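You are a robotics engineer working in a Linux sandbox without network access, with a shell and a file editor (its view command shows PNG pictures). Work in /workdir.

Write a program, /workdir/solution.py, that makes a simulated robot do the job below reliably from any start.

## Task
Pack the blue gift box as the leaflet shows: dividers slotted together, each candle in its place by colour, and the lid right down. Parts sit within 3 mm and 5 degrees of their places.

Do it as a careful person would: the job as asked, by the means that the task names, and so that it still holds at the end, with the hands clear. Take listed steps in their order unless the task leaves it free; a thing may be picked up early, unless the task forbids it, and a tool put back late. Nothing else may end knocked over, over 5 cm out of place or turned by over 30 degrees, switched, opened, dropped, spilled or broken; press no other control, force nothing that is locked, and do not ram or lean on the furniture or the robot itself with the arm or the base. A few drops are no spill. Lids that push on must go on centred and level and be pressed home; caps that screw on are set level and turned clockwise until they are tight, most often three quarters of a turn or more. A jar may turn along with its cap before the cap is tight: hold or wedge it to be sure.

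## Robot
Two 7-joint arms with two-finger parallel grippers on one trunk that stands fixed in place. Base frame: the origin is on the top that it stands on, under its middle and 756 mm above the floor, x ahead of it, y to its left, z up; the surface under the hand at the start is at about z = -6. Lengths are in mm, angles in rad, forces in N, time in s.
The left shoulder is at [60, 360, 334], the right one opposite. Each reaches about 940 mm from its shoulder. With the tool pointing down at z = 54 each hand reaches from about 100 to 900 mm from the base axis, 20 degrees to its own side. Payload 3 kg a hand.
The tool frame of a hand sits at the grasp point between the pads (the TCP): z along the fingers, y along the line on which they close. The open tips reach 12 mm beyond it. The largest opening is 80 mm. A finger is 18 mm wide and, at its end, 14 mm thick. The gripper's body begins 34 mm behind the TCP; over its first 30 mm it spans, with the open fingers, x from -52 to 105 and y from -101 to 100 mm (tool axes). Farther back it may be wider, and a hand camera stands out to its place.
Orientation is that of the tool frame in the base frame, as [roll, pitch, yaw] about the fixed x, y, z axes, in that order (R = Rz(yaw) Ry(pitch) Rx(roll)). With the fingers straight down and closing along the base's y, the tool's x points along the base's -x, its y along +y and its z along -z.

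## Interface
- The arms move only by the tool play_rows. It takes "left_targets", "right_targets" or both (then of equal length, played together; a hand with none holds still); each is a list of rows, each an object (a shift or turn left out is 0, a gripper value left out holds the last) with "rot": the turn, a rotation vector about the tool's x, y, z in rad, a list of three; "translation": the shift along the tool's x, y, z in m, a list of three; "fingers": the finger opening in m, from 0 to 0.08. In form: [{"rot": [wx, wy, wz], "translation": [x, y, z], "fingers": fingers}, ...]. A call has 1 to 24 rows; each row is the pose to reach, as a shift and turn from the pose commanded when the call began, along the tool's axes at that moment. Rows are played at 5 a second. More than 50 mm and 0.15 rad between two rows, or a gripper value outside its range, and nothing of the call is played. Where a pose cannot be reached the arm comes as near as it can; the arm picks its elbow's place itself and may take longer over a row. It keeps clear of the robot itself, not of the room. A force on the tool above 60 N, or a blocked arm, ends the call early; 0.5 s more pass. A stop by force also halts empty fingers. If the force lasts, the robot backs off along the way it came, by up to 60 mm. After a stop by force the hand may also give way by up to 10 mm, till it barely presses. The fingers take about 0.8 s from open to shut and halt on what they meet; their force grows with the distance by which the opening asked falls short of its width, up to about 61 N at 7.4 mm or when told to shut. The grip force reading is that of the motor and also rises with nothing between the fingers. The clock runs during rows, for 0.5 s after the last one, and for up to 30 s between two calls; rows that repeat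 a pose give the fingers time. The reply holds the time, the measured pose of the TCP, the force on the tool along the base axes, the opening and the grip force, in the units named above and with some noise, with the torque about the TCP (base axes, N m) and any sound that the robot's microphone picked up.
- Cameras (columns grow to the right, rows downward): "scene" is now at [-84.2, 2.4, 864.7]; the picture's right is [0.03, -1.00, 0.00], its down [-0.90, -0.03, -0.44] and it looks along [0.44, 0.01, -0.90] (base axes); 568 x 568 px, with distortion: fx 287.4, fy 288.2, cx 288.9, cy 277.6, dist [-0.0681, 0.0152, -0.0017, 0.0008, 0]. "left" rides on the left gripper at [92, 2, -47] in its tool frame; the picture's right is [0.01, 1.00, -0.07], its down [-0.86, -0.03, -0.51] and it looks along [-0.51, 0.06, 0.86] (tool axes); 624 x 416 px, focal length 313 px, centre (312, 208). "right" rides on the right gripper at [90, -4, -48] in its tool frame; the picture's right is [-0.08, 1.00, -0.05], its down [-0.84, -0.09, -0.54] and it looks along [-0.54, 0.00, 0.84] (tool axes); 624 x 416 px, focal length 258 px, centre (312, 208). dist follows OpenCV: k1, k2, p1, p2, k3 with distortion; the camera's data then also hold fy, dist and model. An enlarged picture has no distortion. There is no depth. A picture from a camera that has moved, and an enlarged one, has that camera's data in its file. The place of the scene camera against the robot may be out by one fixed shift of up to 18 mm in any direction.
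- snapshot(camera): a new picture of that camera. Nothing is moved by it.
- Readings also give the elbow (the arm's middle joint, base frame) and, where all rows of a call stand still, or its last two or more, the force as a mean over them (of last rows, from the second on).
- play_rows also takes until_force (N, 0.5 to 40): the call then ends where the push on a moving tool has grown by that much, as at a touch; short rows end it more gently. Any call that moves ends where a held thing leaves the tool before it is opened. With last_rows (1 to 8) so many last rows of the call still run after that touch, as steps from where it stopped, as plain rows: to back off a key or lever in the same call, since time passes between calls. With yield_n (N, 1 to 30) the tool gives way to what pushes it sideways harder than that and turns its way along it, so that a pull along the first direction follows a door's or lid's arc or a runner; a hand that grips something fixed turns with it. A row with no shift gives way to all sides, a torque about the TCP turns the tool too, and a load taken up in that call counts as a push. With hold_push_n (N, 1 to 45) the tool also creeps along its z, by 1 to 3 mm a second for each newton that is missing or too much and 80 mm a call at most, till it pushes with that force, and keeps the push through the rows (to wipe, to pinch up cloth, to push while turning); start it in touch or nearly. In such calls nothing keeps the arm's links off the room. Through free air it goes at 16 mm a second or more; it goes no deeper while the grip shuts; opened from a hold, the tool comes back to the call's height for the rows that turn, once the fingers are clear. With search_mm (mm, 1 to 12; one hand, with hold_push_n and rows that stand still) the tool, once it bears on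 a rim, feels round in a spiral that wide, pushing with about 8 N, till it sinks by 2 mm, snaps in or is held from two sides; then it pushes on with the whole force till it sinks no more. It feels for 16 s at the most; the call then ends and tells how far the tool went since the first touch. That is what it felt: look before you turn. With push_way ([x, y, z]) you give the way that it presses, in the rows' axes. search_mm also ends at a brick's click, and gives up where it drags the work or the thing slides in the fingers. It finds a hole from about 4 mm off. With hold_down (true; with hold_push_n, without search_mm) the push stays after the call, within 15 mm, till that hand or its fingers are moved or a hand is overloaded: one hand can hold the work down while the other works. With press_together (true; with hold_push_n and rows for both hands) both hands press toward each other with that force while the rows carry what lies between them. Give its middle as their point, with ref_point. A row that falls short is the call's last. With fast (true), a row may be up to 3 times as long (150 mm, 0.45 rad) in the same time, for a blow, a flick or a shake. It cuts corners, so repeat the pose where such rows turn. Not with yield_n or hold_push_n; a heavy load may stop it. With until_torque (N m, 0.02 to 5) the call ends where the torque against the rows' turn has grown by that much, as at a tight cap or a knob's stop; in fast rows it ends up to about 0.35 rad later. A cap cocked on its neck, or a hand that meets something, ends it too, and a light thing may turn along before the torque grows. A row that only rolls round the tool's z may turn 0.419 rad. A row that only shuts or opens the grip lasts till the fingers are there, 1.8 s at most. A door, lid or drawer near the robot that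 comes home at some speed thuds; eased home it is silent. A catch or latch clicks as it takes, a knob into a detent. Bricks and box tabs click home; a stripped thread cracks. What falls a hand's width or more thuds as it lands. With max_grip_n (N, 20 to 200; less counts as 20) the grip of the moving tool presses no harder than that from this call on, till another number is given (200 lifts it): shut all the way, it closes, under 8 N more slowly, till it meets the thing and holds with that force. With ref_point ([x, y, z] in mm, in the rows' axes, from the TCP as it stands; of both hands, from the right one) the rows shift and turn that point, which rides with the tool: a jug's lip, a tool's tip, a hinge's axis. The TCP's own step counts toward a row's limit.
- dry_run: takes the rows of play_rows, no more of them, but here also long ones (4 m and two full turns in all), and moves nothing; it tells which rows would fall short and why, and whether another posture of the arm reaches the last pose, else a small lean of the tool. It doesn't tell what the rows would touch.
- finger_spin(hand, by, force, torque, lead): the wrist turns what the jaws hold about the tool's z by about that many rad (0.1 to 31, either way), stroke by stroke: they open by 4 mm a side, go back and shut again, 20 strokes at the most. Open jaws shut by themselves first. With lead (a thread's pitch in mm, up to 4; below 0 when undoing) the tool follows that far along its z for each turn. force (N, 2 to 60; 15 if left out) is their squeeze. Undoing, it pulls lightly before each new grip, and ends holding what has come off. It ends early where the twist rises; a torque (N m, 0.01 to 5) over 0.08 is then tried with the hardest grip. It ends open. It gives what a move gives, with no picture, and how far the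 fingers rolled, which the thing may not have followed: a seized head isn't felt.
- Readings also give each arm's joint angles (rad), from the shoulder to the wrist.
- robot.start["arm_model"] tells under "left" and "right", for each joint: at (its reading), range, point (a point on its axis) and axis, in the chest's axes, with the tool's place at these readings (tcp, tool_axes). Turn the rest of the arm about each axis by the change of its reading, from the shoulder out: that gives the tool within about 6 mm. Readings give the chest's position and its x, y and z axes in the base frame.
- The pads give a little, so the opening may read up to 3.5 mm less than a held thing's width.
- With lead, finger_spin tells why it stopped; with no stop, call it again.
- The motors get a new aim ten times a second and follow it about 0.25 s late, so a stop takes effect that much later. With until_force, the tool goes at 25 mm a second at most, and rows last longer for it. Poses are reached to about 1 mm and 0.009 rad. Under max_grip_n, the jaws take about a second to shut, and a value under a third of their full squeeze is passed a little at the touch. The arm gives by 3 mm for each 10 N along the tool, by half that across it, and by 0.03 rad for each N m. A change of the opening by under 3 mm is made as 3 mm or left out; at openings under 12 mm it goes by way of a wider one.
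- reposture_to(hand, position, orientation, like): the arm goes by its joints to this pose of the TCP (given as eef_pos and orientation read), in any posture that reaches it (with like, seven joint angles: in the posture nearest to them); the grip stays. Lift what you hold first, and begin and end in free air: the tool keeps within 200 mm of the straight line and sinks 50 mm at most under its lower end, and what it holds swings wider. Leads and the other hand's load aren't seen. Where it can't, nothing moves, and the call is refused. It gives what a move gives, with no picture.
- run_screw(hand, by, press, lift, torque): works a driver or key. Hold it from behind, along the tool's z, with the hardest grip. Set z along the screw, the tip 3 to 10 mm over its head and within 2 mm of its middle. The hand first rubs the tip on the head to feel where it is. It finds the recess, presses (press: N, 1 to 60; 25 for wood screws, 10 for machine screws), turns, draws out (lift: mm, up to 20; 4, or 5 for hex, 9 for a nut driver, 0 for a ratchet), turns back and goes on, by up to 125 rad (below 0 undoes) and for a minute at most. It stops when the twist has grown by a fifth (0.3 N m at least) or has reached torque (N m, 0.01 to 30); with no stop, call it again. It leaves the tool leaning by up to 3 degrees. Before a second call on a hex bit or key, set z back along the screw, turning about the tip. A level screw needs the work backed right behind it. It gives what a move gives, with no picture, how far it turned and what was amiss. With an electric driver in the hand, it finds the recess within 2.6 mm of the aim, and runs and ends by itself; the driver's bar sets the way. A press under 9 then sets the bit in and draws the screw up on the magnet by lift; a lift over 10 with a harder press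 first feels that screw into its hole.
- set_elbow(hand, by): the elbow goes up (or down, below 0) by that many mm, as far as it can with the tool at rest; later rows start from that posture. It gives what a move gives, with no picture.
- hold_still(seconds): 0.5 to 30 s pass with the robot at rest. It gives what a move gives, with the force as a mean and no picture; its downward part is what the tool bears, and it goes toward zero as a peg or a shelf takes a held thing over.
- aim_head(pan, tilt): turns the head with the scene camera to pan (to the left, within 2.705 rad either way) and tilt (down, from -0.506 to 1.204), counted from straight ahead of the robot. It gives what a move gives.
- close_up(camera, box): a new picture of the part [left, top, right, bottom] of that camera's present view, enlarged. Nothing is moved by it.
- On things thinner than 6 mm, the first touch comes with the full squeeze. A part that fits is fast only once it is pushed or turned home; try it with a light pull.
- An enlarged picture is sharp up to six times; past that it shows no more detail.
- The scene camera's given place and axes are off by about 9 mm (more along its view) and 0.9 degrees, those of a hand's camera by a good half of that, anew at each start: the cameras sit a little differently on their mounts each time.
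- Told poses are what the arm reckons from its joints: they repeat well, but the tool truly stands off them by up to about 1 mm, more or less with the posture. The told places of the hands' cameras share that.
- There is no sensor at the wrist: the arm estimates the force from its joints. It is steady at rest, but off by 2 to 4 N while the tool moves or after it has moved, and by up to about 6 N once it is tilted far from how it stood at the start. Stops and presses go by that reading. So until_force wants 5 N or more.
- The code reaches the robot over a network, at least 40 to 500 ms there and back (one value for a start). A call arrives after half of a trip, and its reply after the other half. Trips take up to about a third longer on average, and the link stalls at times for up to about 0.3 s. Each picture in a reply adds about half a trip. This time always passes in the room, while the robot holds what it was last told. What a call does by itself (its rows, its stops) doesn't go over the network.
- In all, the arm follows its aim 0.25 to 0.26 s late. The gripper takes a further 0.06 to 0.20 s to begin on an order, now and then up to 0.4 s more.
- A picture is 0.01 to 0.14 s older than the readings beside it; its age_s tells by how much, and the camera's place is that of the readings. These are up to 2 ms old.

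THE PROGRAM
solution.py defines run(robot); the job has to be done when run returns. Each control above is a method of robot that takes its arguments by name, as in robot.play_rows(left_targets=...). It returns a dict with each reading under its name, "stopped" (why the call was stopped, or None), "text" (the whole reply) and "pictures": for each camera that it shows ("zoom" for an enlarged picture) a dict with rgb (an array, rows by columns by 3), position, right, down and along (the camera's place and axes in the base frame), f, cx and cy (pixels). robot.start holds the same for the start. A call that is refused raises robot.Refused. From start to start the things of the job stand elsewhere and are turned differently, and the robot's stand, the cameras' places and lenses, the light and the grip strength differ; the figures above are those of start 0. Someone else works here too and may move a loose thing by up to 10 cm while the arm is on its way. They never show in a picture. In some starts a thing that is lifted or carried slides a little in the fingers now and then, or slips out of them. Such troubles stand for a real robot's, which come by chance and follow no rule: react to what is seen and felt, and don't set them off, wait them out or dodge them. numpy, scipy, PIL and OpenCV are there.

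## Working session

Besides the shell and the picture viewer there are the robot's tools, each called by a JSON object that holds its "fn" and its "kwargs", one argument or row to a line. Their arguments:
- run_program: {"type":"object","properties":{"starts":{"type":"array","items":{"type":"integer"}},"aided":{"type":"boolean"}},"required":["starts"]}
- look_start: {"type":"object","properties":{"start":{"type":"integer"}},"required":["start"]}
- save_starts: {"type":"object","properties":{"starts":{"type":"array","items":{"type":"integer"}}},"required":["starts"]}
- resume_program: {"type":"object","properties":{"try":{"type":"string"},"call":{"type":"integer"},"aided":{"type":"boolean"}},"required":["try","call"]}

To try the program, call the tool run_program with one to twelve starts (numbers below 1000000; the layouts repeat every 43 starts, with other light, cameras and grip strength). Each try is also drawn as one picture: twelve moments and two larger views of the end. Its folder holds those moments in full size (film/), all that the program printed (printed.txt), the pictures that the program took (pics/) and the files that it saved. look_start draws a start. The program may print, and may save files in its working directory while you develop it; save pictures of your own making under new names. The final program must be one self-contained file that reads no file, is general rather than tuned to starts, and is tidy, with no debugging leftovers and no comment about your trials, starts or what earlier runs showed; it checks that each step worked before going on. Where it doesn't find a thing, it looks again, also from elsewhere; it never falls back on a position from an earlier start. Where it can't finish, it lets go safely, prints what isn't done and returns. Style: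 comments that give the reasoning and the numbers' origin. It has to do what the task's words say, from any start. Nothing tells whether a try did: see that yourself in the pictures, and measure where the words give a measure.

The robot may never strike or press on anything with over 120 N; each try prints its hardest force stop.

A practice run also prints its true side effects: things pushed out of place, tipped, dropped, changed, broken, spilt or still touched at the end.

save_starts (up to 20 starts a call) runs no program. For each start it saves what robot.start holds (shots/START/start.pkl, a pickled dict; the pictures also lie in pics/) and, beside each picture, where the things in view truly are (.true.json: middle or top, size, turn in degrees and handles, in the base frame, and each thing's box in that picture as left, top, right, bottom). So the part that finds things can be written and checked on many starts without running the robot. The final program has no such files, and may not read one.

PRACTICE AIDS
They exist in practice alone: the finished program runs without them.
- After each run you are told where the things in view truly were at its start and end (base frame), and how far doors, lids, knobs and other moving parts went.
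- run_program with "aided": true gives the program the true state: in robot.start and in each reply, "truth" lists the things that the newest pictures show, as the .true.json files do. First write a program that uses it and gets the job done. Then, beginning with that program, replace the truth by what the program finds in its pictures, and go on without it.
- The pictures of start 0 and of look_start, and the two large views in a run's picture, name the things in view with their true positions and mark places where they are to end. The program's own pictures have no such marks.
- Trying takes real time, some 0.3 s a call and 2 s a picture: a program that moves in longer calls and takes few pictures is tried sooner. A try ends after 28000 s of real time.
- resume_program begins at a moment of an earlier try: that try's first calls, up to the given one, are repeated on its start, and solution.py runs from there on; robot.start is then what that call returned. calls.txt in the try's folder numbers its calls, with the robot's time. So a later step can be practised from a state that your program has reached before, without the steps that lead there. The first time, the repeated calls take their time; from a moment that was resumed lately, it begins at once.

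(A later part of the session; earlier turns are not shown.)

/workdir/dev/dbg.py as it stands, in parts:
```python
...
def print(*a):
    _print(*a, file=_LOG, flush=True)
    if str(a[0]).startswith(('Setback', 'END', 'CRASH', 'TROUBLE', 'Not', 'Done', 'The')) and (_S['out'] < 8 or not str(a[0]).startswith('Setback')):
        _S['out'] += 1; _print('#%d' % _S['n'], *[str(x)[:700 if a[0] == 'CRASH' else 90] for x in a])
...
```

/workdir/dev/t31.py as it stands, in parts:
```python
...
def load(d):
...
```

{"fn": "run_program", "kwargs": {
  "starts": [31,32,33,34,35,36,37,38,39,40,41,42]
}}

```text
start 31: the program ran to its end; ended at 774 s after 493 calls; force stops 0; side effects: none; picture: runs/042_start31/film.png
truly, at the start (base frame, mm): gift box middle [293.0, -78.0, 15.0], turned -153.0 degrees; long divider middle [260.0, 206.0, 27.0], turned 91.0 degrees; short divider middle [303.0, 206.0, 27.0], turned 91.0 degrees; short divider middle [346.0, 207.0, 27.0], turned 91.0 degrees; cream votive middle [456.0, 103.0, 36.0], turned -59.0 degrees; purple votive middle [473.0, 226.0, 36.0], turned -169.0 degrees; yellow votive middle [238.0, -316.0, 37.0], turned 118.0 degrees; yellow votive middle [265.0, -390.0, 37.0], turned -107.0 degrees; purple votive middle [418.0, 393.0, 17.0], turned 177.0 degrees; cream votive middle [291.0, -469.0, 37.0], turned -88.0 degrees; gift box lid middle [404.0, -394.0, 40.0], turned -130.0 degrees; gift box leaflet middle [634.0, -382.0, 131.0], turned -87.0 degrees; yellow t-shirt middle [617.0, -5.0, 44.0], its own corners (two of the hem, then the upper outer ends) [[517.0, 31.0, 0.0], [549.0, 15.0, -1.0], [522.0, -50.0, 28.0], [523.0, -36.0, 2.0]], the middle of its top edge [676.0, -23.0, 77.0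], 12% lying open; lid board middle [369.0, -357.0, 3.0], turned -89.0 degrees; divider board middle [341.0, 207.0, 9.0], turned -89.0 degrees
truly, at the end (base frame, mm): gift box middle [291.0, -147.0, 15.0], turned -153.0 degrees; gift box lid middle [291.0, -147.0, 50.0], turned -153.0 degrees; lid board middle [369.0, -357.0, 3.0], turned -89.0 degrees; gift box leaflet middle [634.0, -382.0, 131.0], turned -87.0 degrees
Setback: the long divider isn't in the fingers.
Setback: the box isn't where it was.
Setback: the purple candle isn't where it was.
Done: the box is packed and shut.

start 32: the program ran to its end; ended at 714 s after 384 calls; force stops 0; side effects: none; picture: runs/042_start32/film.png
truly, at the start (base frame, mm): gift box middle [349.0, -70.0, 12.0], turned 94.0 degrees; long divider middle [255.0, 244.0, 23.0], turned 102.0 degrees; short divider middle [298.0, 253.0, 23.0], turned 102.0 degrees; short divider middle [341.0, 261.0, 23.0], turned 101.0 degrees; cream votive middle [400.0, 391.0, 33.0], turned 114.0 degrees; purple votive middle [221.0, -273.0, 22.0], turned 133.0 degrees; yellow votive middle [334.0, 376.0, 33.0], turned 111.0 degrees; yellow votive middle [215.0, -353.0, 22.0], turned 134.0 degrees; purple votive middle [386.0, 292.0, 33.0], turned -34.0 degrees; cream votive middle [318.0, -283.0, 33.0], turned 161.0 degrees; gift box lid middle [480.0, -243.0, 37.0], turned 99.0 degrees; yellow t-shirt middle [627.0, 52.0, 40.0], its own corners (two of the hem, then the upper outer ends) [[526.0, 85.0, -4.0], [558.0, 70.0, -4.0], [534.0, 4.0, 25.0], [534.0, 18.0, -2.0]], the middle of its top edge [687.0, 36.0, 73.0], 12% lying open; divider board middle [336.0, 260.0, 5.0], turned -78.0 degrees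; gift box leaflet middle [661.0, -347.0, 127.0], turned -85.0 degrees; lid board middle [396.0, -306.0, -1.0], turned -82.0 degrees
truly, at the end (base frame, mm): gift box middle [350.0, -69.0, 12.0], turned 94.0 degrees; cream votive middle [323.0, -24.0, 25.0], turned 58.0 degrees; purple votive middle [373.0, -68.0, 25.0], turned -29.0 degrees; gift box lid middle [349.0, -69.0, 47.0], turned -87.0 degrees; lid board middle [396.0, -306.0, -1.0], turned -82.0 degrees; divider board middle [335.0, 260.0, 5.0], turned -78.0 degrees
Done: the box is packed and shut.

start 33: the program ran to its end; ended at 769 s after 459 calls; force stops 0; side effects: none; picture: runs/042_start33/film.png
truly, at the start (base frame, mm): gift box middle [422.0, -18.0, 9.0], turned -6.0 degrees; long divider middle [317.0, 249.0, 21.0], turned 82.0 degrees; short divider middle [360.0, 243.0, 21.0], turned 82.0 degrees; short divider middle [403.0, 237.0, 21.0], turned 82.0 degrees; cream votive middle [508.0, 157.0, 31.0], turned 92.0 degrees; purple votive middle [188.0, -335.0, 32.0], turned 10.0 degrees; yellow votive middle [515.0, 247.0, 31.0], turned -36.0 degrees; yellow votive middle [182.0, -281.0, 32.0], turned 33.0 degrees; purple votive middle [482.0, 405.0, 12.0], turned -8.0 degrees; cream votive middle [253.0, -225.0, 32.0], turned 70.0 degrees; gift box lid middle [339.0, -347.0, 35.0], turned 61.0 degrees; yellow t-shirt middle [631.0, -26.0, 38.0], its own corners (two of the hem, then the upper outer ends) [[539.0, 27.0, -6.0], [568.0, 6.0, -6.0], [530.0, -54.0, 23.0], [534.0, -41.0, -4.0]], the middle of its top edge [687.0, -54.0, 71.0], 12% lying open; divider board middle [398.0, 237.0, 3.0], turned -98.0 degrees; gift box leaflet middle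 [584.0, -424.0, 125.0], turned -96.0 degrees
truly, at the end (base frame, mm): gift box middle [423.0, -18.0, 9.0], turned -6.0 degrees; cream votive middle [374.0, -36.0, 23.0], turned 57.0 degrees; yellow votive middle [467.0, -46.0, 23.0], turned -87.0 degrees; purple votive middle [420.0, -41.0, 23.0], turned -2.0 degrees; gift box lid middle [424.0, -19.0, 45.0], turned -6.0 degrees; lid board middle [313.0, -361.0, -2.0], turned -95.0 degrees; gift box leaflet middle [584.0, -424.0, 125.0], turned -96.0 degrees; divider board middle [398.0, 237.0, 3.0], turned -98.0 degrees
Setback: the right arm can't reach the purple candle that way.
Setback: the purple candle isn't where it was.
Setback: no grip on the purple candle is within reach.
Done: the box is packed and shut.

start 34: the program ran to its end; ended at 625 s after 413 calls; force stops 0; side effects: none; picture: runs/042_start34/film.png
truly, at the start (base frame, mm): gift box middle [304.0, 38.0, 15.0], turned -178.0 degrees; long divider middle [278.0, 275.0, 26.0], turned 104.0 degrees; short divider middle [318.0, 285.0, 26.0], turned 104.0 degrees; short divider middle [359.0, 294.0, 26.0], turned 104.0 degrees; cream votive middle [432.0, 394.0, 35.0], turned 83.0 degrees; purple votive middle [298.0, -202.0, 37.0], turned -13.0 degrees; yellow votive middle [431.0, 132.0, 17.0], turned -160.0 degrees; yellow votive middle [458.0, 258.0, 35.0], turned -83.0 degrees; purple votive middle [242.0, -285.0, 37.0], turned -178.0 degrees; cream votive middle [204.0, -192.0, 25.0], turned 109.0 degrees; gift box lid middle [405.0, -283.0, 40.0], turned -13.0 degrees; yellow t-shirt middle [613.0, 44.0, 44.0], its own corners (two of the hem, then the upper outer ends) [[513.0, 79.0, 0.0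], [545.0, 63.0, 0.0], [519.0, -2.0, 29.0], [519.0, 11.0, 2.0]], the middle of its top edge [673.0, 26.0, 77.0], 12% lying open; divider board middle [354.0, 293.0, 9.0], turned -76.0 degrees; gift box leaflet middle [638.0, -357.0, 131.0], turned -86.0 degrees; lid board middle [372.0, -293.0, 4.0], turned -88.0 degrees
truly, at the end (base frame, mm): gift box middle [305.0, 39.0, 15.0], turned -179.0 degrees; cream votive middle [349.0, 62.0, 28.0], turned 55.0 degrees; yellow votive middle [259.0, 61.0, 28.0], turned -77.0 degrees; yellow votive middle [350.0, 17.0, 28.0], turned -111.0 degrees; gift box lid middle [305.0, 39.0, 49.0], turned 1.0 degrees; divider board middle [355.0, 293.0, 9.0], turned -76.0 degrees; lid board middle [372.0, -293.0, 4.0], turned -88.0 degrees; gift box leaflet middle [638.0, -357.0, 131.0], turned -86.0 degrees
Done: the box is packed and shut.

start 35: the program ran to its end; ended at 696 s after 433 calls; force stops 0; side effects: none; picture: runs/042_start35/film.png
truly, at the start (base frame, mm): gift box middle [345.0, 175.0, 14.0], turned 98.0 degrees; long divider middle [259.0, 432.0, 25.0], turned 90.0 degrees; short divider middle [301.0, 432.0, 25.0], turned 90.0 degrees; short divider middle [343.0, 432.0, 25.0], turned 90.0 degrees; cream votive middle [188.0, -222.0, 35.0], turned 8.0 degrees; purple votive middle [352.0, 327.0, 35.0], turned -164.0 degrees; yellow votive middle [375.0, 546.0, 35.0], turned -32.0 degrees; yellow votive middle [195.0, -94.0, 35.0], turned 99.0 degrees; purple votive middle [394.0, 372.0, 35.0], turned -49.0 degrees; cream votive middle [263.0, -21.0, 35.0], turned 98.0 degrees; gift box lid middle [389.0, -89.0, 39.0], turned -90.0 degrees; gift box leaflet middle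 [574.0, -178.0, 130.0], turned -91.0 degrees; yellow t-shirt middle [587.0, 220.0, 43.0], its own corners (two of the hem, then the upper outer ends) [[488.0, 260.0, -1.0], [520.0, 243.0, -1.0], [491.0, 178.0, 28.0], [492.0, 192.0, 1.0]], the middle of its top edge [646.0, 200.0, 76.0], 12% lying open; divider board middle [339.0, 432.0, 8.0], turned -90.0 degrees; lid board middle [319.0, -123.0, 3.0], turned -92.0 degrees
truly, at the end (base frame, mm): gift box middle [345.0, 175.0, 14.0], turned 97.0 degrees; yellow votive middle [361.0, 223.0, 27.0], turned 60.0 degrees; purple votive middle [367.0, 178.0, 27.0], turned -87.0 degrees; gift box lid middle [345.0, 176.0, 49.0], turned -83.0 degrees; divider board middle [339.0, 432.0, 8.0], turned -90.0 degrees
Setback: the yellow candle isn't in the fingers.
Done: the box is packed and shut.

start 36: the program ran to its end; ended at 729 s after 413 calls; force stops 0; side effects: none; picture: runs/042_start36/film.png
truly, at the start (base frame, mm): gift box middle [283.0, -43.0, 10.0], turned -176.0 degrees; long divider middle [299.0, 297.0, 21.0], turned 69.0 degrees; short divider middle [339.0, 282.0, 21.0], turned 69.0 degrees; short divider middle [379.0, 267.0, 21.0], turned 69.0 degrees; purple votive middle [177.0, -247.0, 31.0], turned 66.0 degrees; cream votive middle [371.0, 87.0, 12.0], turned 157.0 degrees; yellow votive middle [381.0, 397.0, 31.0], turned -106.0 degrees; yellow votive middle [245.0, -284.0, 31.0], turned 175.0 degrees; cream votive middle [236.0, -227.0, 31.0], turned -20.0 degrees; purple votive middle [461.0, 330.0, 31.0], turned 75.0 degrees; gift box lid middle [382.0, -322.0, 34.0], turned 78.0 degrees; gift box leaflet middle [567.0, -395.0, 125.0], turned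 -97.0 degrees; yellow t-shirt middle [616.0, 3.0, 38.0], its own corners (two of the hem, then the upper outer ends) [[524.0, 56.0, -6.0], [552.0, 35.0, -6.0], [515.0, -25.0, 23.0], [518.0, -11.0, -4.0]], the middle of its top edge [671.0, -25.0, 71.0], 12% lying open; lid board middle [299.0, -355.0, -2.0], turned -98.0 degrees; divider board middle [375.0, 269.0, 3.0], turned -111.0 degrees
truly, at the end (base frame, mm): gift box middle [283.0, -44.0, 10.0], turned -175.0 degrees; gift box lid middle [283.0, -43.0, 45.0], turned 5.0 degrees; lid board middle [299.0, -355.0, -2.0], turned -98.0 degrees; gift box leaflet middle [567.0, -395.0, 125.0], turned -97.0 degrees; divider board middle [375.0, 269.0, 3.0], turned -111.0 degrees
Setback: the short divider caught on an edge.
Done: the box is packed and shut.

start 37: the program ran to its end; ended at 657 s after 361 calls; force stops 0; side effects: none; picture: runs/042_start37/film.png
truly, at the start (base frame, mm): gift box middle [361.0, 152.0, 14.0], turned 77.0 degrees; long divider middle [255.0, 375.0, 26.0], turned 100.0 degrees; short divider middle [299.0, 383.0, 26.0], turned 100.0 degrees; short divider middle [342.0, 390.0, 26.0], turned 100.0 degrees; purple votive middle [196.0, -198.0, 25.0], turned -163.0 degrees; cream votive middle [409.0, 302.0, 36.0], turned -4.0 degrees; yellow votive middle [391.0, 428.0, 36.0], turned 150.0 degrees; yellow votive middle [264.0, -92.0, 36.0], turned -168.0 degrees; cream votive middle [334.0, -309.0, 36.0], turned -47.0 degrees; purple votive middle [408.0, 505.0, 36.0], turned -145.0 degrees; gift box lid middle [399.0, -158.0, 40.0], turned -97.0 degrees; gift box leaflet middle [628.0, -226.0, 129.0], turned -87.0 degrees; yellow t-shirt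 middle [611.0, 175.0, 42.0], its own corners (two of the hem, then the upper outer ends) [[512.0, 213.0, -2.0], [544.0, 196.0, -2.0], [516.0, 131.0, 27.0], [517.0, 145.0, 0.0]], the middle of its top edge [671.0, 156.0, 75.0], 12% lying open; divider board middle [337.0, 389.0, 8.0], turned -80.0 degrees; lid board middle [364.0, -190.0, 2.0], turned -77.0 degrees
truly, at the end (base frame, mm): gift box middle [361.0, 152.0, 14.0], turned 77.0 degrees; cream votive middle [384.0, 146.0, 28.0], turned -47.0 degrees; purple votive middle [374.0, 100.0, 28.0], turned -174.0 degrees; gift box lid middle [361.0, 152.0, 50.0], turned -103.0 degrees; divider board middle [337.0, 389.0, 8.0], turned -80.0 degrees
Done: the box is packed and shut.

start 38: the program ran to its end; ended at 626 s after 423 calls; force stops 0; side effects: none; picture: runs/042_start38/film.png
truly, at the start (base frame, mm): gift box middle [389.0, 94.0, 10.0], turned -8.0 degrees; long divider middle [334.0, 306.0, 22.0], turned 85.0 degrees; short divider middle [376.0, 302.0, 22.0], turned 85.0 degrees; short divider middle [418.0, 298.0, 22.0], turned 85.0 degrees; cream votive middle [504.0, 280.0, 31.0], turned 82.0 degrees; purple votive middle [158.0, -272.0, 21.0], turned -31.0 degrees; yellow votive middle [506.0, 189.0, 31.0], turned -97.0 degrees; yellow votive middle [159.0, -179.0, 12.0], turned 89.0 degrees; purple votive middle [521.0, 389.0, 31.0], turned 85.0 degrees; cream votive middle [257.0, -44.0, 12.0], turned 167.0 degrees; gift box lid middle [371.0, -222.0, 35.0], turned 179.0 degrees; yellow t-shirt middle [643.0, 70.0, 39.0], its own corners (two of the hem, then the upper outer ends) [[550.0, 122.0, -5.0], [579.0, 101.0, -5.0], [542.0, 41.0, 24.0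], [545.0, 55.0, -3.0]], the middle of its top edge [698.0, 42.0, 72.0], 12% lying open; gift box leaflet middle [591.0, -327.0, 126.0], turned -98.0 degrees; divider board middle [414.0, 298.0, 4.0], turned -95.0 degrees; lid board middle [346.0, -242.0, -1.0], turned -97.0 degrees
truly, at the end (base frame, mm): gift box middle [389.0, 95.0, 10.0], turned -8.0 degrees; short divider middle [366.0, 98.0, 11.0], turned 82.0 degrees; short divider middle [412.0, 91.0, 11.0], turned 81.0 degrees; cream votive middle [438.0, 110.0, 24.0], turned 104.0 degrees; yellow votive middle [431.0, 65.0, 24.0], turned -120.0 degrees; purple votive middle [386.0, 73.0, 24.0], turned 137.0 degrees; gift box lid middle [390.0, 95.0, 45.0], turned 171.0 degrees; divider board middle [414.0, 298.0, 4.0], turned -95.0 degrees; gift box leaflet middle [591.0, -327.0, 126.0], turned -98.0 degrees; lid board middle [346.0, -242.0, -1.0], turned -97.0 degrees
Done: the box is packed and shut.

start 39: the program ran to its end; ended at 812 s after 420 calls; force stops 0; side effects: none; picture: runs/042_start39/film.png
truly, at the start (base frame, mm): gift box middle [356.0, 56.0, 11.0], turned -30.0 degrees; long divider middle [299.0, 376.0, 22.0], turned 85.0 degrees; short divider middle [340.0, 372.0, 22.0], turned -94.0 degrees; short divider middle [382.0, 369.0, 22.0], turned 85.0 degrees; purple votive middle [171.0, -78.0, 21.0], turned 45.0 degrees; cream votive middle [404.0, 467.0, 31.0], turned -98.0 degrees; yellow votive middle [207.0, -311.0, 32.0], turned -73.0 degrees; yellow votive middle [466.0, 287.0, 31.0], turned 45.0 degrees; cream votive middle [175.0, -207.0, 21.0], turned 10.0 degrees; purple votive middle [476.0, 378.0, 31.0], turned -147.0 degrees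; gift box lid middle [386.0, -242.0, 36.0], turned 48.0 degrees; gift box leaflet middle [591.0, -309.0, 127.0], turned -97.0 degrees; yellow t-shirt middle [630.0, 105.0, 40.0], its own corners (two of the hem, then the upper outer ends) [[536.0, 155.0, -4.0], [565.0, 135.0, -4.0], [529.0, 74.0, 25.0], [532.0, 87.0, -2.0]], the middle of its top edge [686.0, 78.0, 73.0], 12% lying open; lid board middle [334.0, -211.0, 0.0], turned -95.0 degrees
truly, at the end (base frame, mm): gift box middle [357.0, 56.0, 11.0], turned -30.0 degrees; gift box lid middle [356.0, 56.0, 45.0], turned 150.0 degrees; divider board middle [377.0, 369.0, 5.0], turned -95.0 degrees; gift box leaflet middle [591.0, -309.0, 127.0], turned -97.0 degrees
Setback: the right arm was stopped: stopped in row 3 (right hand): the held thing left the tool; the commanded pose is now the measured one.
Done: the box is packed and shut.

start 40: the program ran to its end; ended at 684 s after 442 calls; force stops 0; side effects: none; picture: runs/042_start40/film.png
truly, at the start (base frame, mm): gift box middle [237.0, -16.0, 16.0], turned -101.0 degrees; long divider middle [282.0, 285.0, 28.0], turned 81.0 degrees; short divider middle [326.0, 278.0, 28.0], turned 81.0 degrees; short divider middle [369.0, 271.0, 28.0], turned 81.0 degrees; cream votive middle [526.0, 432.0, 18.0], turned 164.0 degrees; purple votive middle [124.0, -233.0, 27.0], turned -128.0 degrees; yellow votive middle [458.0, 367.0, 37.0], turned 2.0 degrees; yellow votive middle [225.0, -229.0, 38.0], turned 79.0 degrees; purple votive middle [464.0, 214.0, 37.0], turned -25.0 degrees; cream votive middle [136.0, -151.0, 27.0], turned 150.0 degrees; gift box lid middle [347.0, -251.0, 42.0], turned -94.0 degrees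; yellow t-shirt middle [594.0, 14.0, 44.0], its own corners (two of the hem, then the upper outer ends) [[501.0, 66.0, 0.0], [530.0, 45.0, 0.0], [493.0, -16.0, 29.0], [496.0, -2.0, 2.0]], the middle of its top edge [650.0, -14.0, 77.0], 12% lying open; divider board middle [364.0, 272.0, 10.0], turned -99.0 degrees; gift box leaflet middle [545.0, -374.0, 131.0], turned -97.0 degrees; lid board middle [300.0, -288.0, 4.0], turned -96.0 degrees
truly, at the end (base frame, mm): gift box middle [237.0, -17.0, 16.0], turned -101.0 degrees; short divider middle [232.0, -40.0, 17.0], turned -11.0 degrees; cream votive middle [224.0, 34.0, 29.0], turned 135.0 degrees; yellow votive middle [205.0, -59.0, 29.0], turned -99.0 degrees; purple votive middle [261.0, -21.0, 29.0], turned -52.0 degrees; gift box lid middle [237.0, -16.0, 52.0], turned -101.0 degrees; gift box leaflet middle [545.0, -374.0, 131.0], turned -97.0 degrees; lid board middle [300.0, -288.0, 4.0], turned -96.0 degrees; divider board middle [364.0, 272.0, 10.0], turned -99.0 degrees
Setback: the cream candle isn't where it was.
Done: the box is packed and shut.

start 41: the program ran to its end; ended at 658 s after 448 calls; force stops 0; side effects: none; picture: runs/042_start41/film.png
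truly, at the start (base frame, mm): gift box middle [292.0, 55.0, 16.0], turned 70.0 degrees; long divider middle [261.0, 300.0, 27.0], turned 89.0 degrees; short divider middle [303.0, 299.0, 27.0], turned 89.0 degrees; short divider middle [345.0, 299.0, 27.0], turned 89.0 degrees; cream votive middle [492.0, 241.0, 26.0], turned 161.0 degrees; purple votive middle [123.0, -183.0, 18.0], turned 95.0 degrees; yellow votive middle [317.0, 193.0, 36.0], turned -108.0 degrees; yellow votive middle [258.0, -274.0, 37.0], turned -119.0 degrees; purple votive middle [281.0, 468.0, 18.0], turned 4.0 degrees; cream votive middle [144.0, -114.0, 26.0], turned -90.0 degrees; gift box lid middle [375.0, -222.0, 40.0], turned 175.0 degrees; yellow t-shirt middle [602.0, 70.0, 45.0], its own corners (two of the hem, then the upper outer ends) [[507.0, 117.0, 1.0], [537.0, 97.0, 1.0], [503.0, 35.0, 30.0], [506.0, 49.0, 3.0]], the middle of its top edge [660.0, 46.0, 78.0], 12% lying open; divider board middle [340.0, 299.0, 10.0], turned -91.0 degrees; gift box leaflet middle [579.0, -319.0, 132.0], turned -96.0 degrees
truly, at the end (base frame, mm): gift box middle [293.0, 56.0, 16.0], turned 70.0 degrees; cream votive middle [298.0, 5.0, 29.0], turned 117.0 degrees; gift box lid middle [293.0, 56.0, 50.0], turned -110.0 degrees; divider board middle [340.0, 299.0, 10.0], turned -91.0 degrees; gift box leaflet middle [579.0, -319.0, 132.0], turned -96.0 degrees; lid board middle [319.0, -258.0, 4.0], turned -93.0 degrees
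Setback: the cream candle isn't in the fingers.
Done: the box is packed and shut.

start 42: the program ran to its end; ended at 566 s after 368 calls; force stops 0; side effects: none; picture: runs/042_start42/film.png
truly, at the start (base frame, mm): gift box middle [273.0, 2.0, 12.0], turned 150.0 degrees; long divider middle [245.0, 329.0, 24.0], turned 76.0 degrees; short divider middle [286.0, 319.0, 24.0], turned 76.0 degrees; short divider middle [327.0, 309.0, 24.0], turned 76.0 degrees; purple votive middle [194.0, -245.0, 23.0], turned 1.0 degrees; cream votive middle [445.0, 426.0, 23.0], turned -17.0 degrees; yellow votive middle [277.0, 215.0, 33.0], turned -105.0 degrees; yellow votive middle [230.0, -315.0, 34.0], turned -157.0 degrees; cream votive middle [246.0, -226.0, 34.0], turned 56.0 degrees; purple votive middle [380.0, 185.0, 33.0], turned 152.0 degrees; gift box lid middle [419.0, -319.0, 38.0], turned -75.0 degrees; yellow t-shirt middle [603.0, 83.0, 41.0], its own corners (two of the hem, then the upper outer ends) [[504.0, 121.0, -3.0], [536.0, 104.0, -3.0], [508.0, 39.0, 26.0], [509.0, 53.0, -1.0]], the middle of its top edge [662.0, 63.0, 74.0], 12% lying open; gift box leaflet middle [618.0, -311.0, 128.0], turned -89.0 degrees; lid board middle [358.0, -293.0, 1.0], turned -91.0 degrees; divider board middle [322.0, 310.0, 6.0], turned -104.0 degrees
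truly, at the end (base frame, mm): gift box middle [273.0, 2.0, 12.0], turned 150.0 degrees; gift box lid middle [274.0, 3.0, 47.0], turned -30.0 degrees; divider board middle [322.0, 310.0, 6.0], turned -104.0 degrees; lid board middle [358.0, -293.0, 1.0], turned -91.0 degrees; gift box leaflet middle [618.0, -311.0, 128.0], turned -89.0 degrees
Done: the box is packed and shut.
```

```bash
cd /workdir; ls runs/042_start31 runs/042_start31/film; ls runs/042_start31/pics | grep png | tr '\n' ' ' | cut -c1-900; echo; sed -n 1,5p runs/042_start31/calls.txt | cut -c1-200; cat runs/042_start31/pics/$(ls runs/042_start31/pics | grep json | tail -1)
```

```text
runs/042_start31:
calls.txt
film
film.png
pics
printed.txt
solution.py

runs/042_start31/film:
00_0s.png
01_37s.png
02_65s.png
03_106s.png
04_137s.png
05_194s.png
06_240s.png
07_332s.png
08_411s.png
09_567s.png
10_665s.png
11_774s.png
000_left.png 000_right.png 000_scene.png 011_zoom.png 012_zoom.png 013_zoom.png 014_zoom.png 020_zoom.png 023_zoom.png 025_zoom.png 028_zoom.png 032_zoom.png 037_zoom.png 038_zoom.png 042_zoom.png 045_zoom.png 047_zoom.png 050_zoom.png 052_zoom.png 055_zoom.png 056_zoom.png 061_zoom.png 062_zoom.png 063_zoom.png 064_zoom.png 065_zoom.png 066_zoom.png 067_zoom.png 069_zoom.png 070_zoom.png 071_zoom.png 074_zoom.png 077_zoom.png 079_zoom.png 087_zoom.png 090_zoom.png 107_zoom.png 111_zoom.png 113_zoom.png 120_zoom.png 124_zoom.png 137_zoom.png 138_zoom.png 143_zoom.png 146_zoom.png 157_zoom.png 158_zoom.png 161_zoom.png 162_zoom.png 171_zoom.png 172_zoom.png 177_zoom.png 181_zoom.png 193_zoom.png 194_zoom.png 196_zoom.png 197_zoom.png 206_zoom.png 207_zoom.png 214_zoom.png 217_zoom.png 231_zoom.png 232_zoom.png 234_zoom.png 235_zoom.png 244_zoom.png 245_zoom.png 250_zoom.png 253_zoom.png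 2

1 1.0 s play_rows
2 2.7 s play_rows
3 3.9 s play_rows
4 5.2 s play_rows
5 10.0 s reposture_to
{"position": [403.1, 233.0, 217.8], "right": [0.9672, -0.2371, -0.0912], "down": [-0.0133, -0.4057, 0.9139], "along": [-0.2536, -0.8828, -0.3955], "f": 1190.5, "cx": 304.3, "cy": 274.0, "age_s": 0.032}
```

View /workdir/runs/042_start31/film.png

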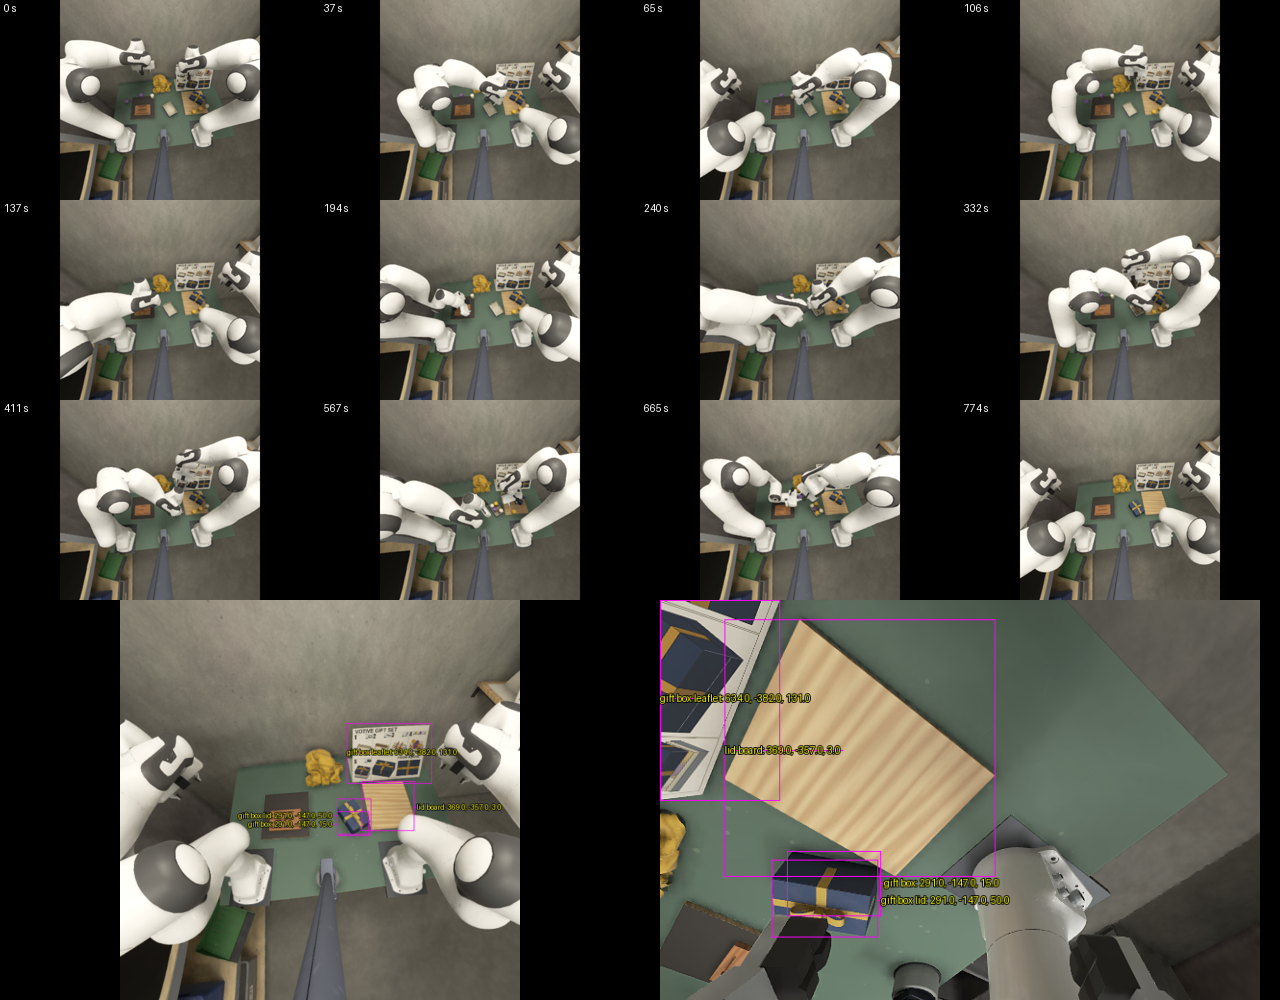

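```bash
cd /workdir; sed -n 125,139p runs/042_start31/calls.txt | tr '\n' ';'; cat runs/042_start31/printed.txt; python3 - <<'E'
import cv2,glob,json,numpy as np
R='runs/042_start31/'
t=[]
for f in ('04_137s','05_194s','06_240s','07_332s'):
    im=cv2.imread(R+'film/'+f+'.png'); h=im.shape[0]
    t.append(cv2.putText(cv2.resize(im[int(.4*h):int(.68*h),int(.36*h):int(.78*h)],(450,300),interpolation=cv2.INTER_CUBIC),f,(5,20),0,.6,(0,0,255),2))
for n in (137,138,143,146):
    t.append(cv2.putText(cv2.resize(cv2.imread(R+'pics/%03d_zoom.png'%n),(450,300)),str(n),(5,20),0,.6,(0,0,255),2))
cv2.imwrite('m2.png',np.vstack([np.hstack(t[:4]),np.hstack(t[4:])]))
rows=[]
for s in range(31,43):
    fs=sorted(glob.glob('runs/042_start%d/pics/*_zoom.png'%s))
    J=[json.load(open(f[:-4]+'.json')) for f in fs]
    # leaflet: the scene close-up with the largest f that looks least steeply
    sc=[(j['f'],f) for j,f in zip(J,fs) if j['position'][2]>800 and j['along'][2]>-.76 and j['along'][1]<-.1]
    L=cv2.imread(max(sc)[1]); h=L.shape[0]
    L=cv2.resize(L[int(.15*h):int(.6*h),int(.5*h):],(240,220),interpolation=cv2.INTER_CUBIC)
    # last 8 pictures: lid sight x2, held x4, miss x2; the three before: the inspection
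    k=min(range(-11,-8),key=lambda k:J[k]['along'][2])
    B=cv2.resize(cv2.imread(fs[k]),(330,220)); E=cv2.resize(cv2.imread(fs[-1]),(330,220))
    rows.append(cv2.putText(np.hstack([L,B,E]),str(s),(5,25),0,.8,(0,0,255),2))
cv2.imwrite('m.png',np.hstack([np.vstack(rows[:6]),np.vstack(rows[6:])]))
E
```

```text
125 213.5 s reposture_to;126 215.2 s reposture_to;127 216.9 s reposture_to;128 219.1 s play_rows;129 219.2 s close_up;130 219.2 s close_up;131 226.6 s play_rows;132 226.7 s close_up;133 226.8 s close_up;134 227.8 s play_rows;135 229.0 s play_rows;136 232.8 s play_rows;137 234.3 s play_rows;138 235.9 s play_rows;139 238.1 s play_rows;Setback: the long divider isn't in the fingers.
Setback: the box isn't where it was.
Setback: the purple candle isn't where it was.
Done: the box is packed and shut.Traceback (most recent call last):
  File "<stdin>", line 16, in <module>
ValueError: max() iterable argument is empty
```

View /workdir/m2.png

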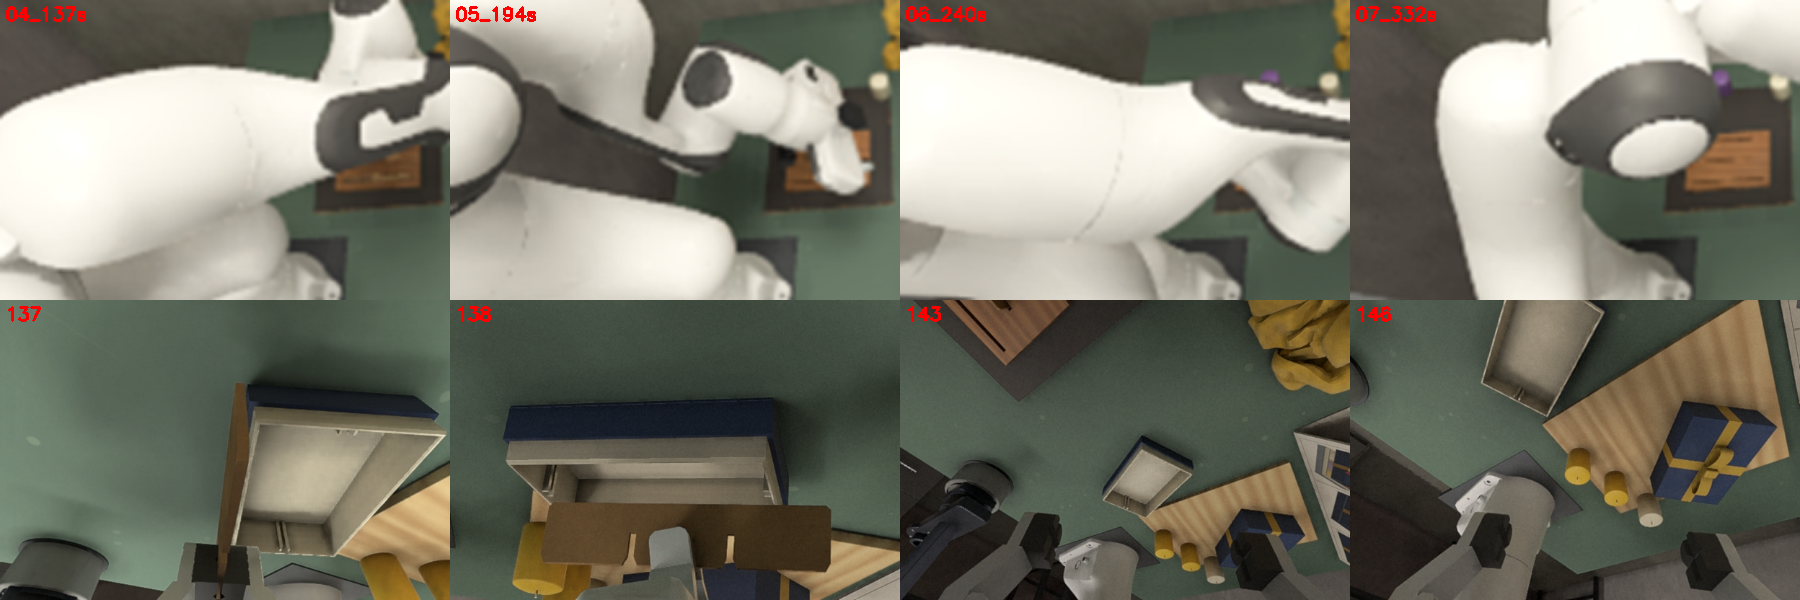

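View /workdir/m.png

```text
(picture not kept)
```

```bash
cd /workdir; cat > dev/t37.py <<'E'
import cv2,glob,json,numpy as np,sys
rows=[]
for d in sorted(glob.glob('runs/%s_*'%sys.argv[1])):
    fs=sorted(glob.glob(d+'/pics/*_zoom.png'))
    J=[json.load(open(f[:-4]+'.json')) for f in fs]
    sc=[f for j,f in list(zip(J,fs))[:60] if j['position'][2]>800 and j['f']>900]
    def busy(f):
        g=cv2.imread(f,0); return cv2.Canny(cv2.GaussianBlur(g,(0,0),1),60,120).mean()
    L=cv2.imread(max(sc,key=busy)); h=L.shape[0]
    L=cv2.resize(L[int(.17*h):int(.55*h),int(.56*h):],(240,220),interpolation=cv2.INTER_CUBIC)
    k=min(range(-11,-8),key=lambda k:J[k]['along'][2])
    B=cv2.resize(cv2.imread(fs[k]),(330,220)); E=cv2.resize(cv2.imread(fs[-1]),(330,220))
    rows.append(cv2.putText(np.hstack([L,B,E]),d.split('start')[1],(5,25),0,.8,(0,0,255),2))
cv2.imwrite('m.png',np.hstack([np.vstack(rows[:6]),np.vstack(rows[6:])]))
E
python3 dev/t37.py 042
```

```text
(no output)
```

View /workdir/m.png

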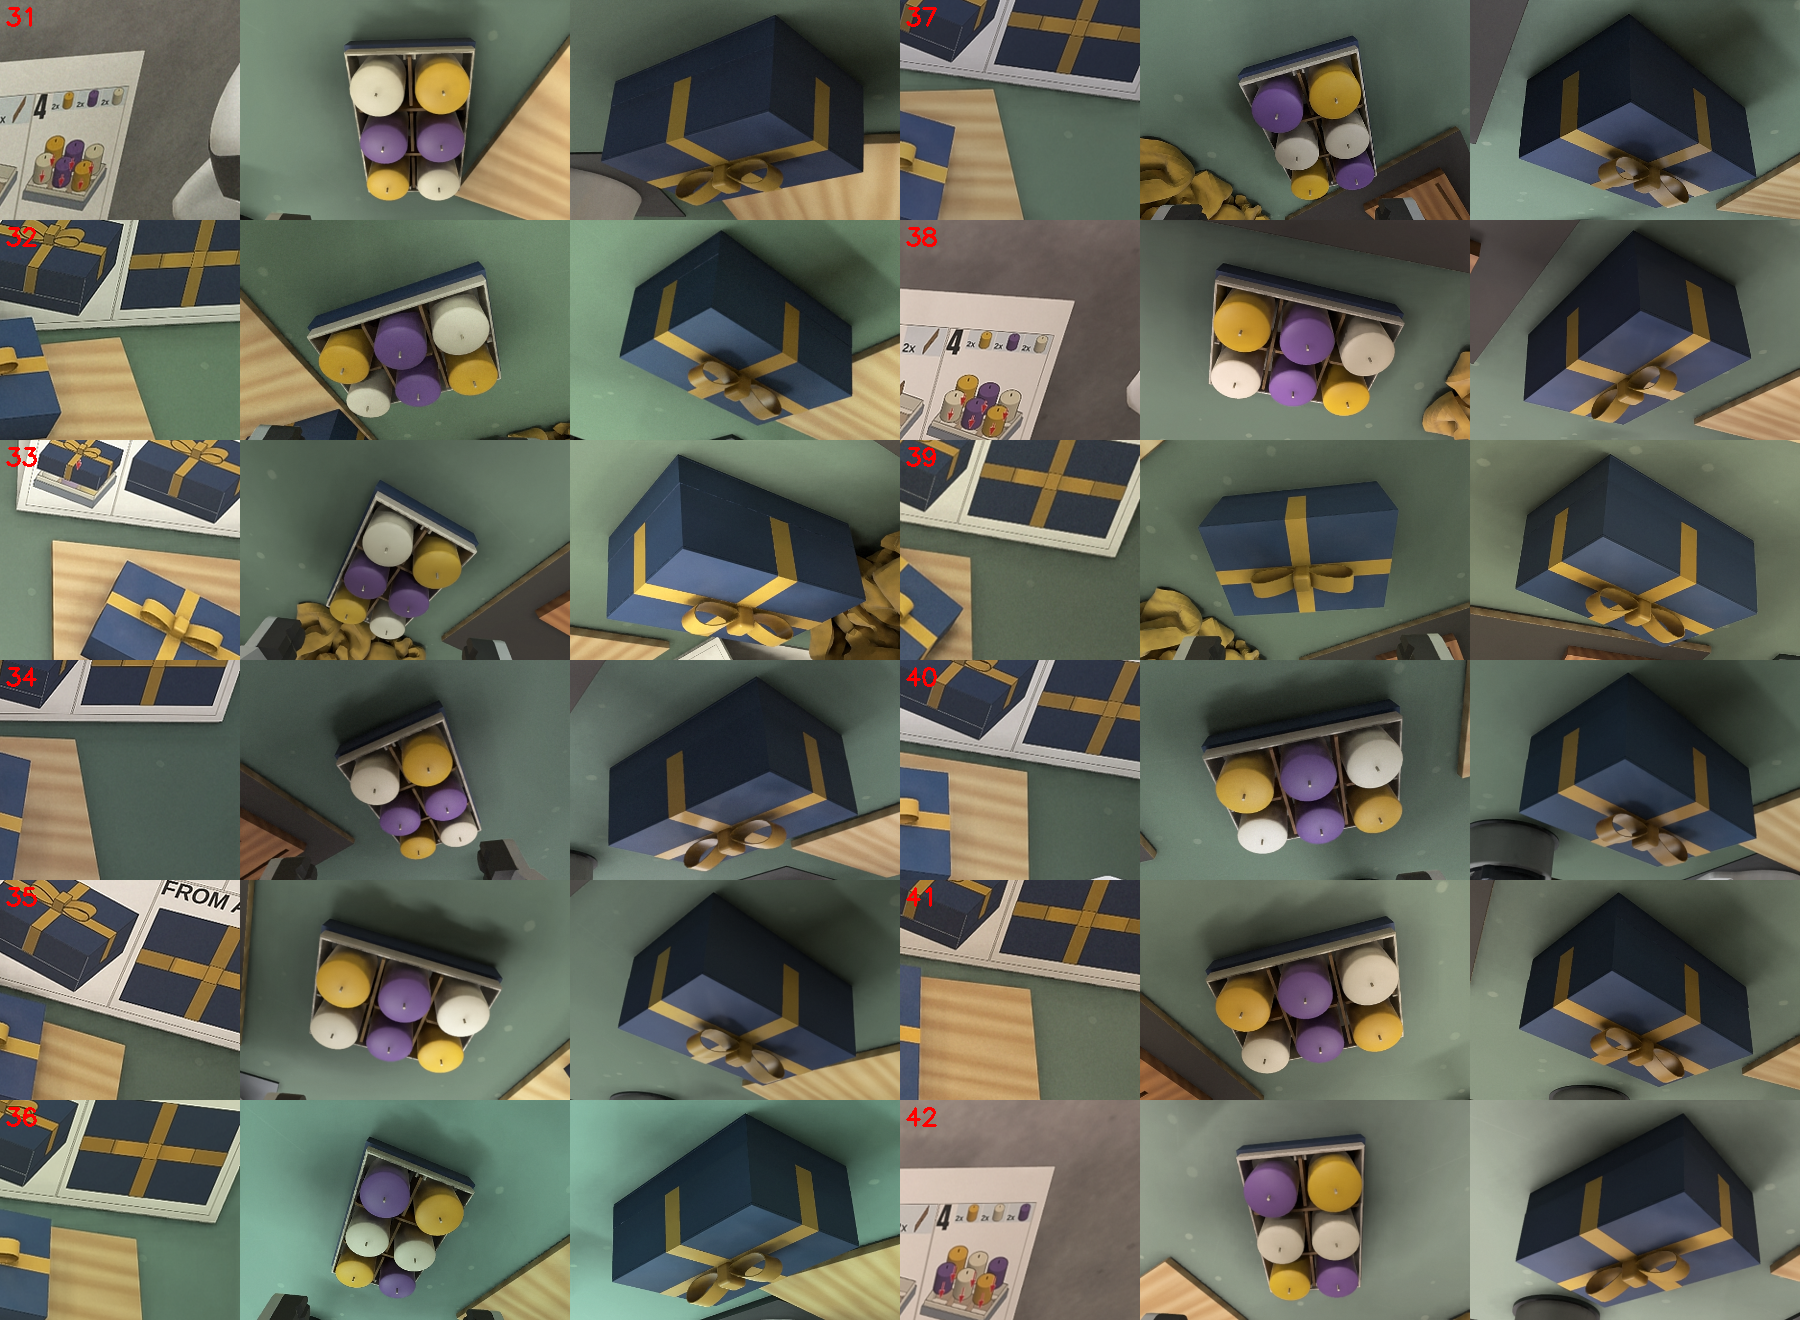

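```bash
cd /workdir; python3 - <<'E'
import cv2,glob,json,numpy as np,sys
T=[]
for d in sorted(glob.glob('runs/042_*')):
    fs=sorted(glob.glob(d+'/pics/*_zoom.png'))
    J=[json.load(open(f[:-4]+'.json')) for f in fs]
    sc=[f for j,f in list(zip(J,fs))[:36] if j['position'][2]>800]
    L=cv2.imread(sc[-2]); h=L.shape[0]
    T.append(cv2.putText(cv2.resize(L[int(.28*h):int(.62*h),int(.52*h):int(.92*h)],(280,240),interpolation=cv2.INTER_CUBIC),d[-2:],(5,25),0,.8,(0,0,255),2))
fs=sorted(glob.glob('runs/042_start39/pics/*_zoom.png'))
E=[cv2.putText(cv2.resize(cv2.imread(f),(280,187)),'39:'+f[-12:-9],(5,20),0,.6,(0,0,255),2) for f in fs[-20:-11]+fs[-6:-3]]
cv2.imwrite('m.png',np.vstack([np.hstack(T[:6]),np.hstack(T[6:]),np.hstack(E[:6]),np.hstack(E[6:])]))
E
cmp solution.py runs/042_start31/solution.py && echo same
```

```text
same
```

View /workdir/m.png

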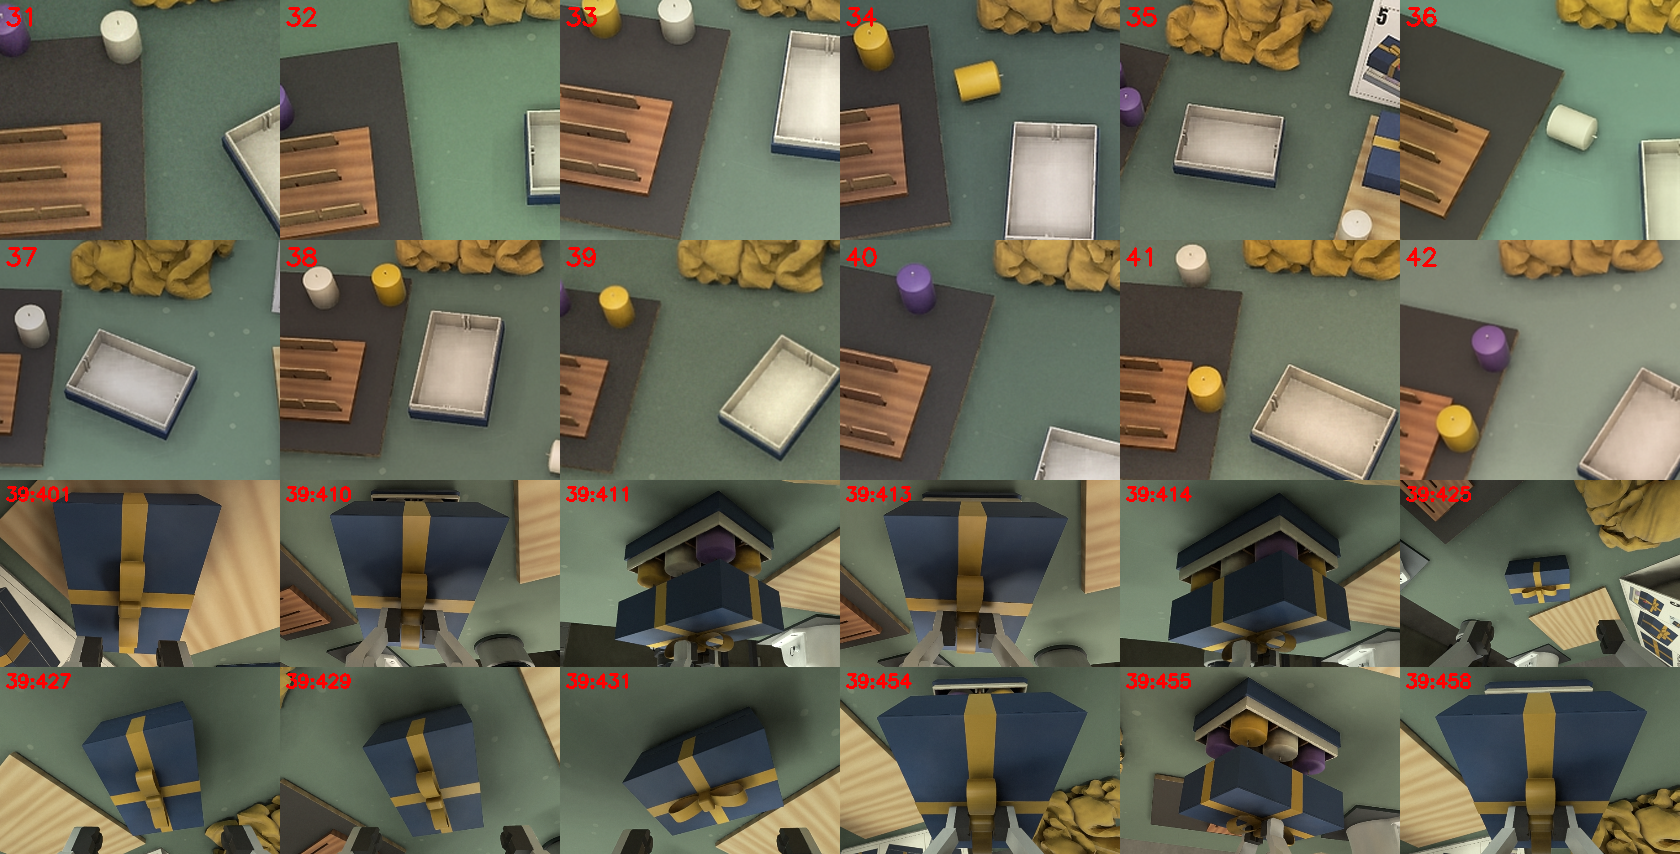

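```bash
cd /workdir; python3 - <<'E'
import cv2,glob,json,numpy as np,sys
P=dict(zip(range(31,43),[(634,-382),(661,-347),(584,-424),(638,-357),(574,-178),(567,-395),(628,-226),(591,-327),(591,-309),(545,-374),(579,-319),(618,-311)]))
T=[]
for s,p in P.items():
    fs=sorted(glob.glob('runs/042_start%d/pics/*_zoom.png'%s))
    J=[json.load(open(f[:-4]+'.json')) for f in fs]
    def aim(j):
        d=np.r_[p,130]-j['position']; return d@j['along']/np.linalg.norm(d)
    j,f=max([(j,f) for j,f in zip(J,fs) if j['position'][2]>800 and aim(j)>.99],key=lambda x:x[0]['f'])
    L=cv2.imread(f); h=L.shape[0]
    L=cv2.resize(L[int(.36*h):int(.62*h),int(.55*h):int(.87*h)],(270,220),interpolation=cv2.INTER_CUBIC)
    ks=range(-24,-21) if s==39 else range(-11,-8)
    B=cv2.resize(cv2.imread(fs[min(ks,key=lambda k:J[k]['along'][2])]),(330,220))
    T.append(cv2.putText(np.hstack([L,B]),str(s),(5,25),0,.8,(0,0,255),2))
cv2.imwrite('m.png',np.vstack([np.hstack(T[i:i+3]) for i in range(0,12,3)]))
E
```

```text
Traceback (most recent call last):
  File "<stdin>", line 9, in <module>
ValueError: max() iterable argument is empty
```

View /workdir/m.png

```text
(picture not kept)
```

```bash
cd /workdir; python3 - <<'E'
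import cv2,glob,json,numpy as np,sys
P=dict(zip(range(31,43),[(634,-382),(661,-347),(584,-424),(638,-357),(574,-178),(567,-395),(628,-226),(591,-327),(591,-309),(545,-374),(579,-319),(618,-311)]))
T=[]
for s,p in P.items():
    fs=sorted(glob.glob('runs/042_start%d/pics/*_zoom.png'%s))
    J=[json.load(open(f[:-4]+'.json')) for f in fs]
    def px(j,q):
        d=np.array(q,float)-j['position']; return np.array([j['cx'],j['cy']])+j['f']*np.array([d@j['right'],d@j['down']])/(d@j['along'])
    j,f=min([(j,f) for j,f in zip(J,fs) if j['position'][2]>800 and j['f']>750],key=lambda x:np.linalg.norm(px(x[0],[*p,130])-284))
    L=cv2.imread(f); c=px(j,[p[0]+10,p[1]-150,188])
    L=cv2.resize(cv2.getRectSubPix(L,(170,138),tuple(map(float,c))),(270,220),interpolation=cv2.INTER_CUBIC)
    ks=range(-24,-21) if s==39 else range(-11,-8)
    B=cv2.resize(cv2.imread(fs[min(ks,key=lambda k:J[k]['along'][2])]),(330,220))
    T.append(cv2.putText(np.hstack([L,B]),str(s),(5,25),0,.8,(0,0,255),2))
cv2.imwrite('m3.png',np.vstack([np.hstack(T[i:i+3]) for i in range(0,12,3)])); print('ok')
E
```

```text
ok
```

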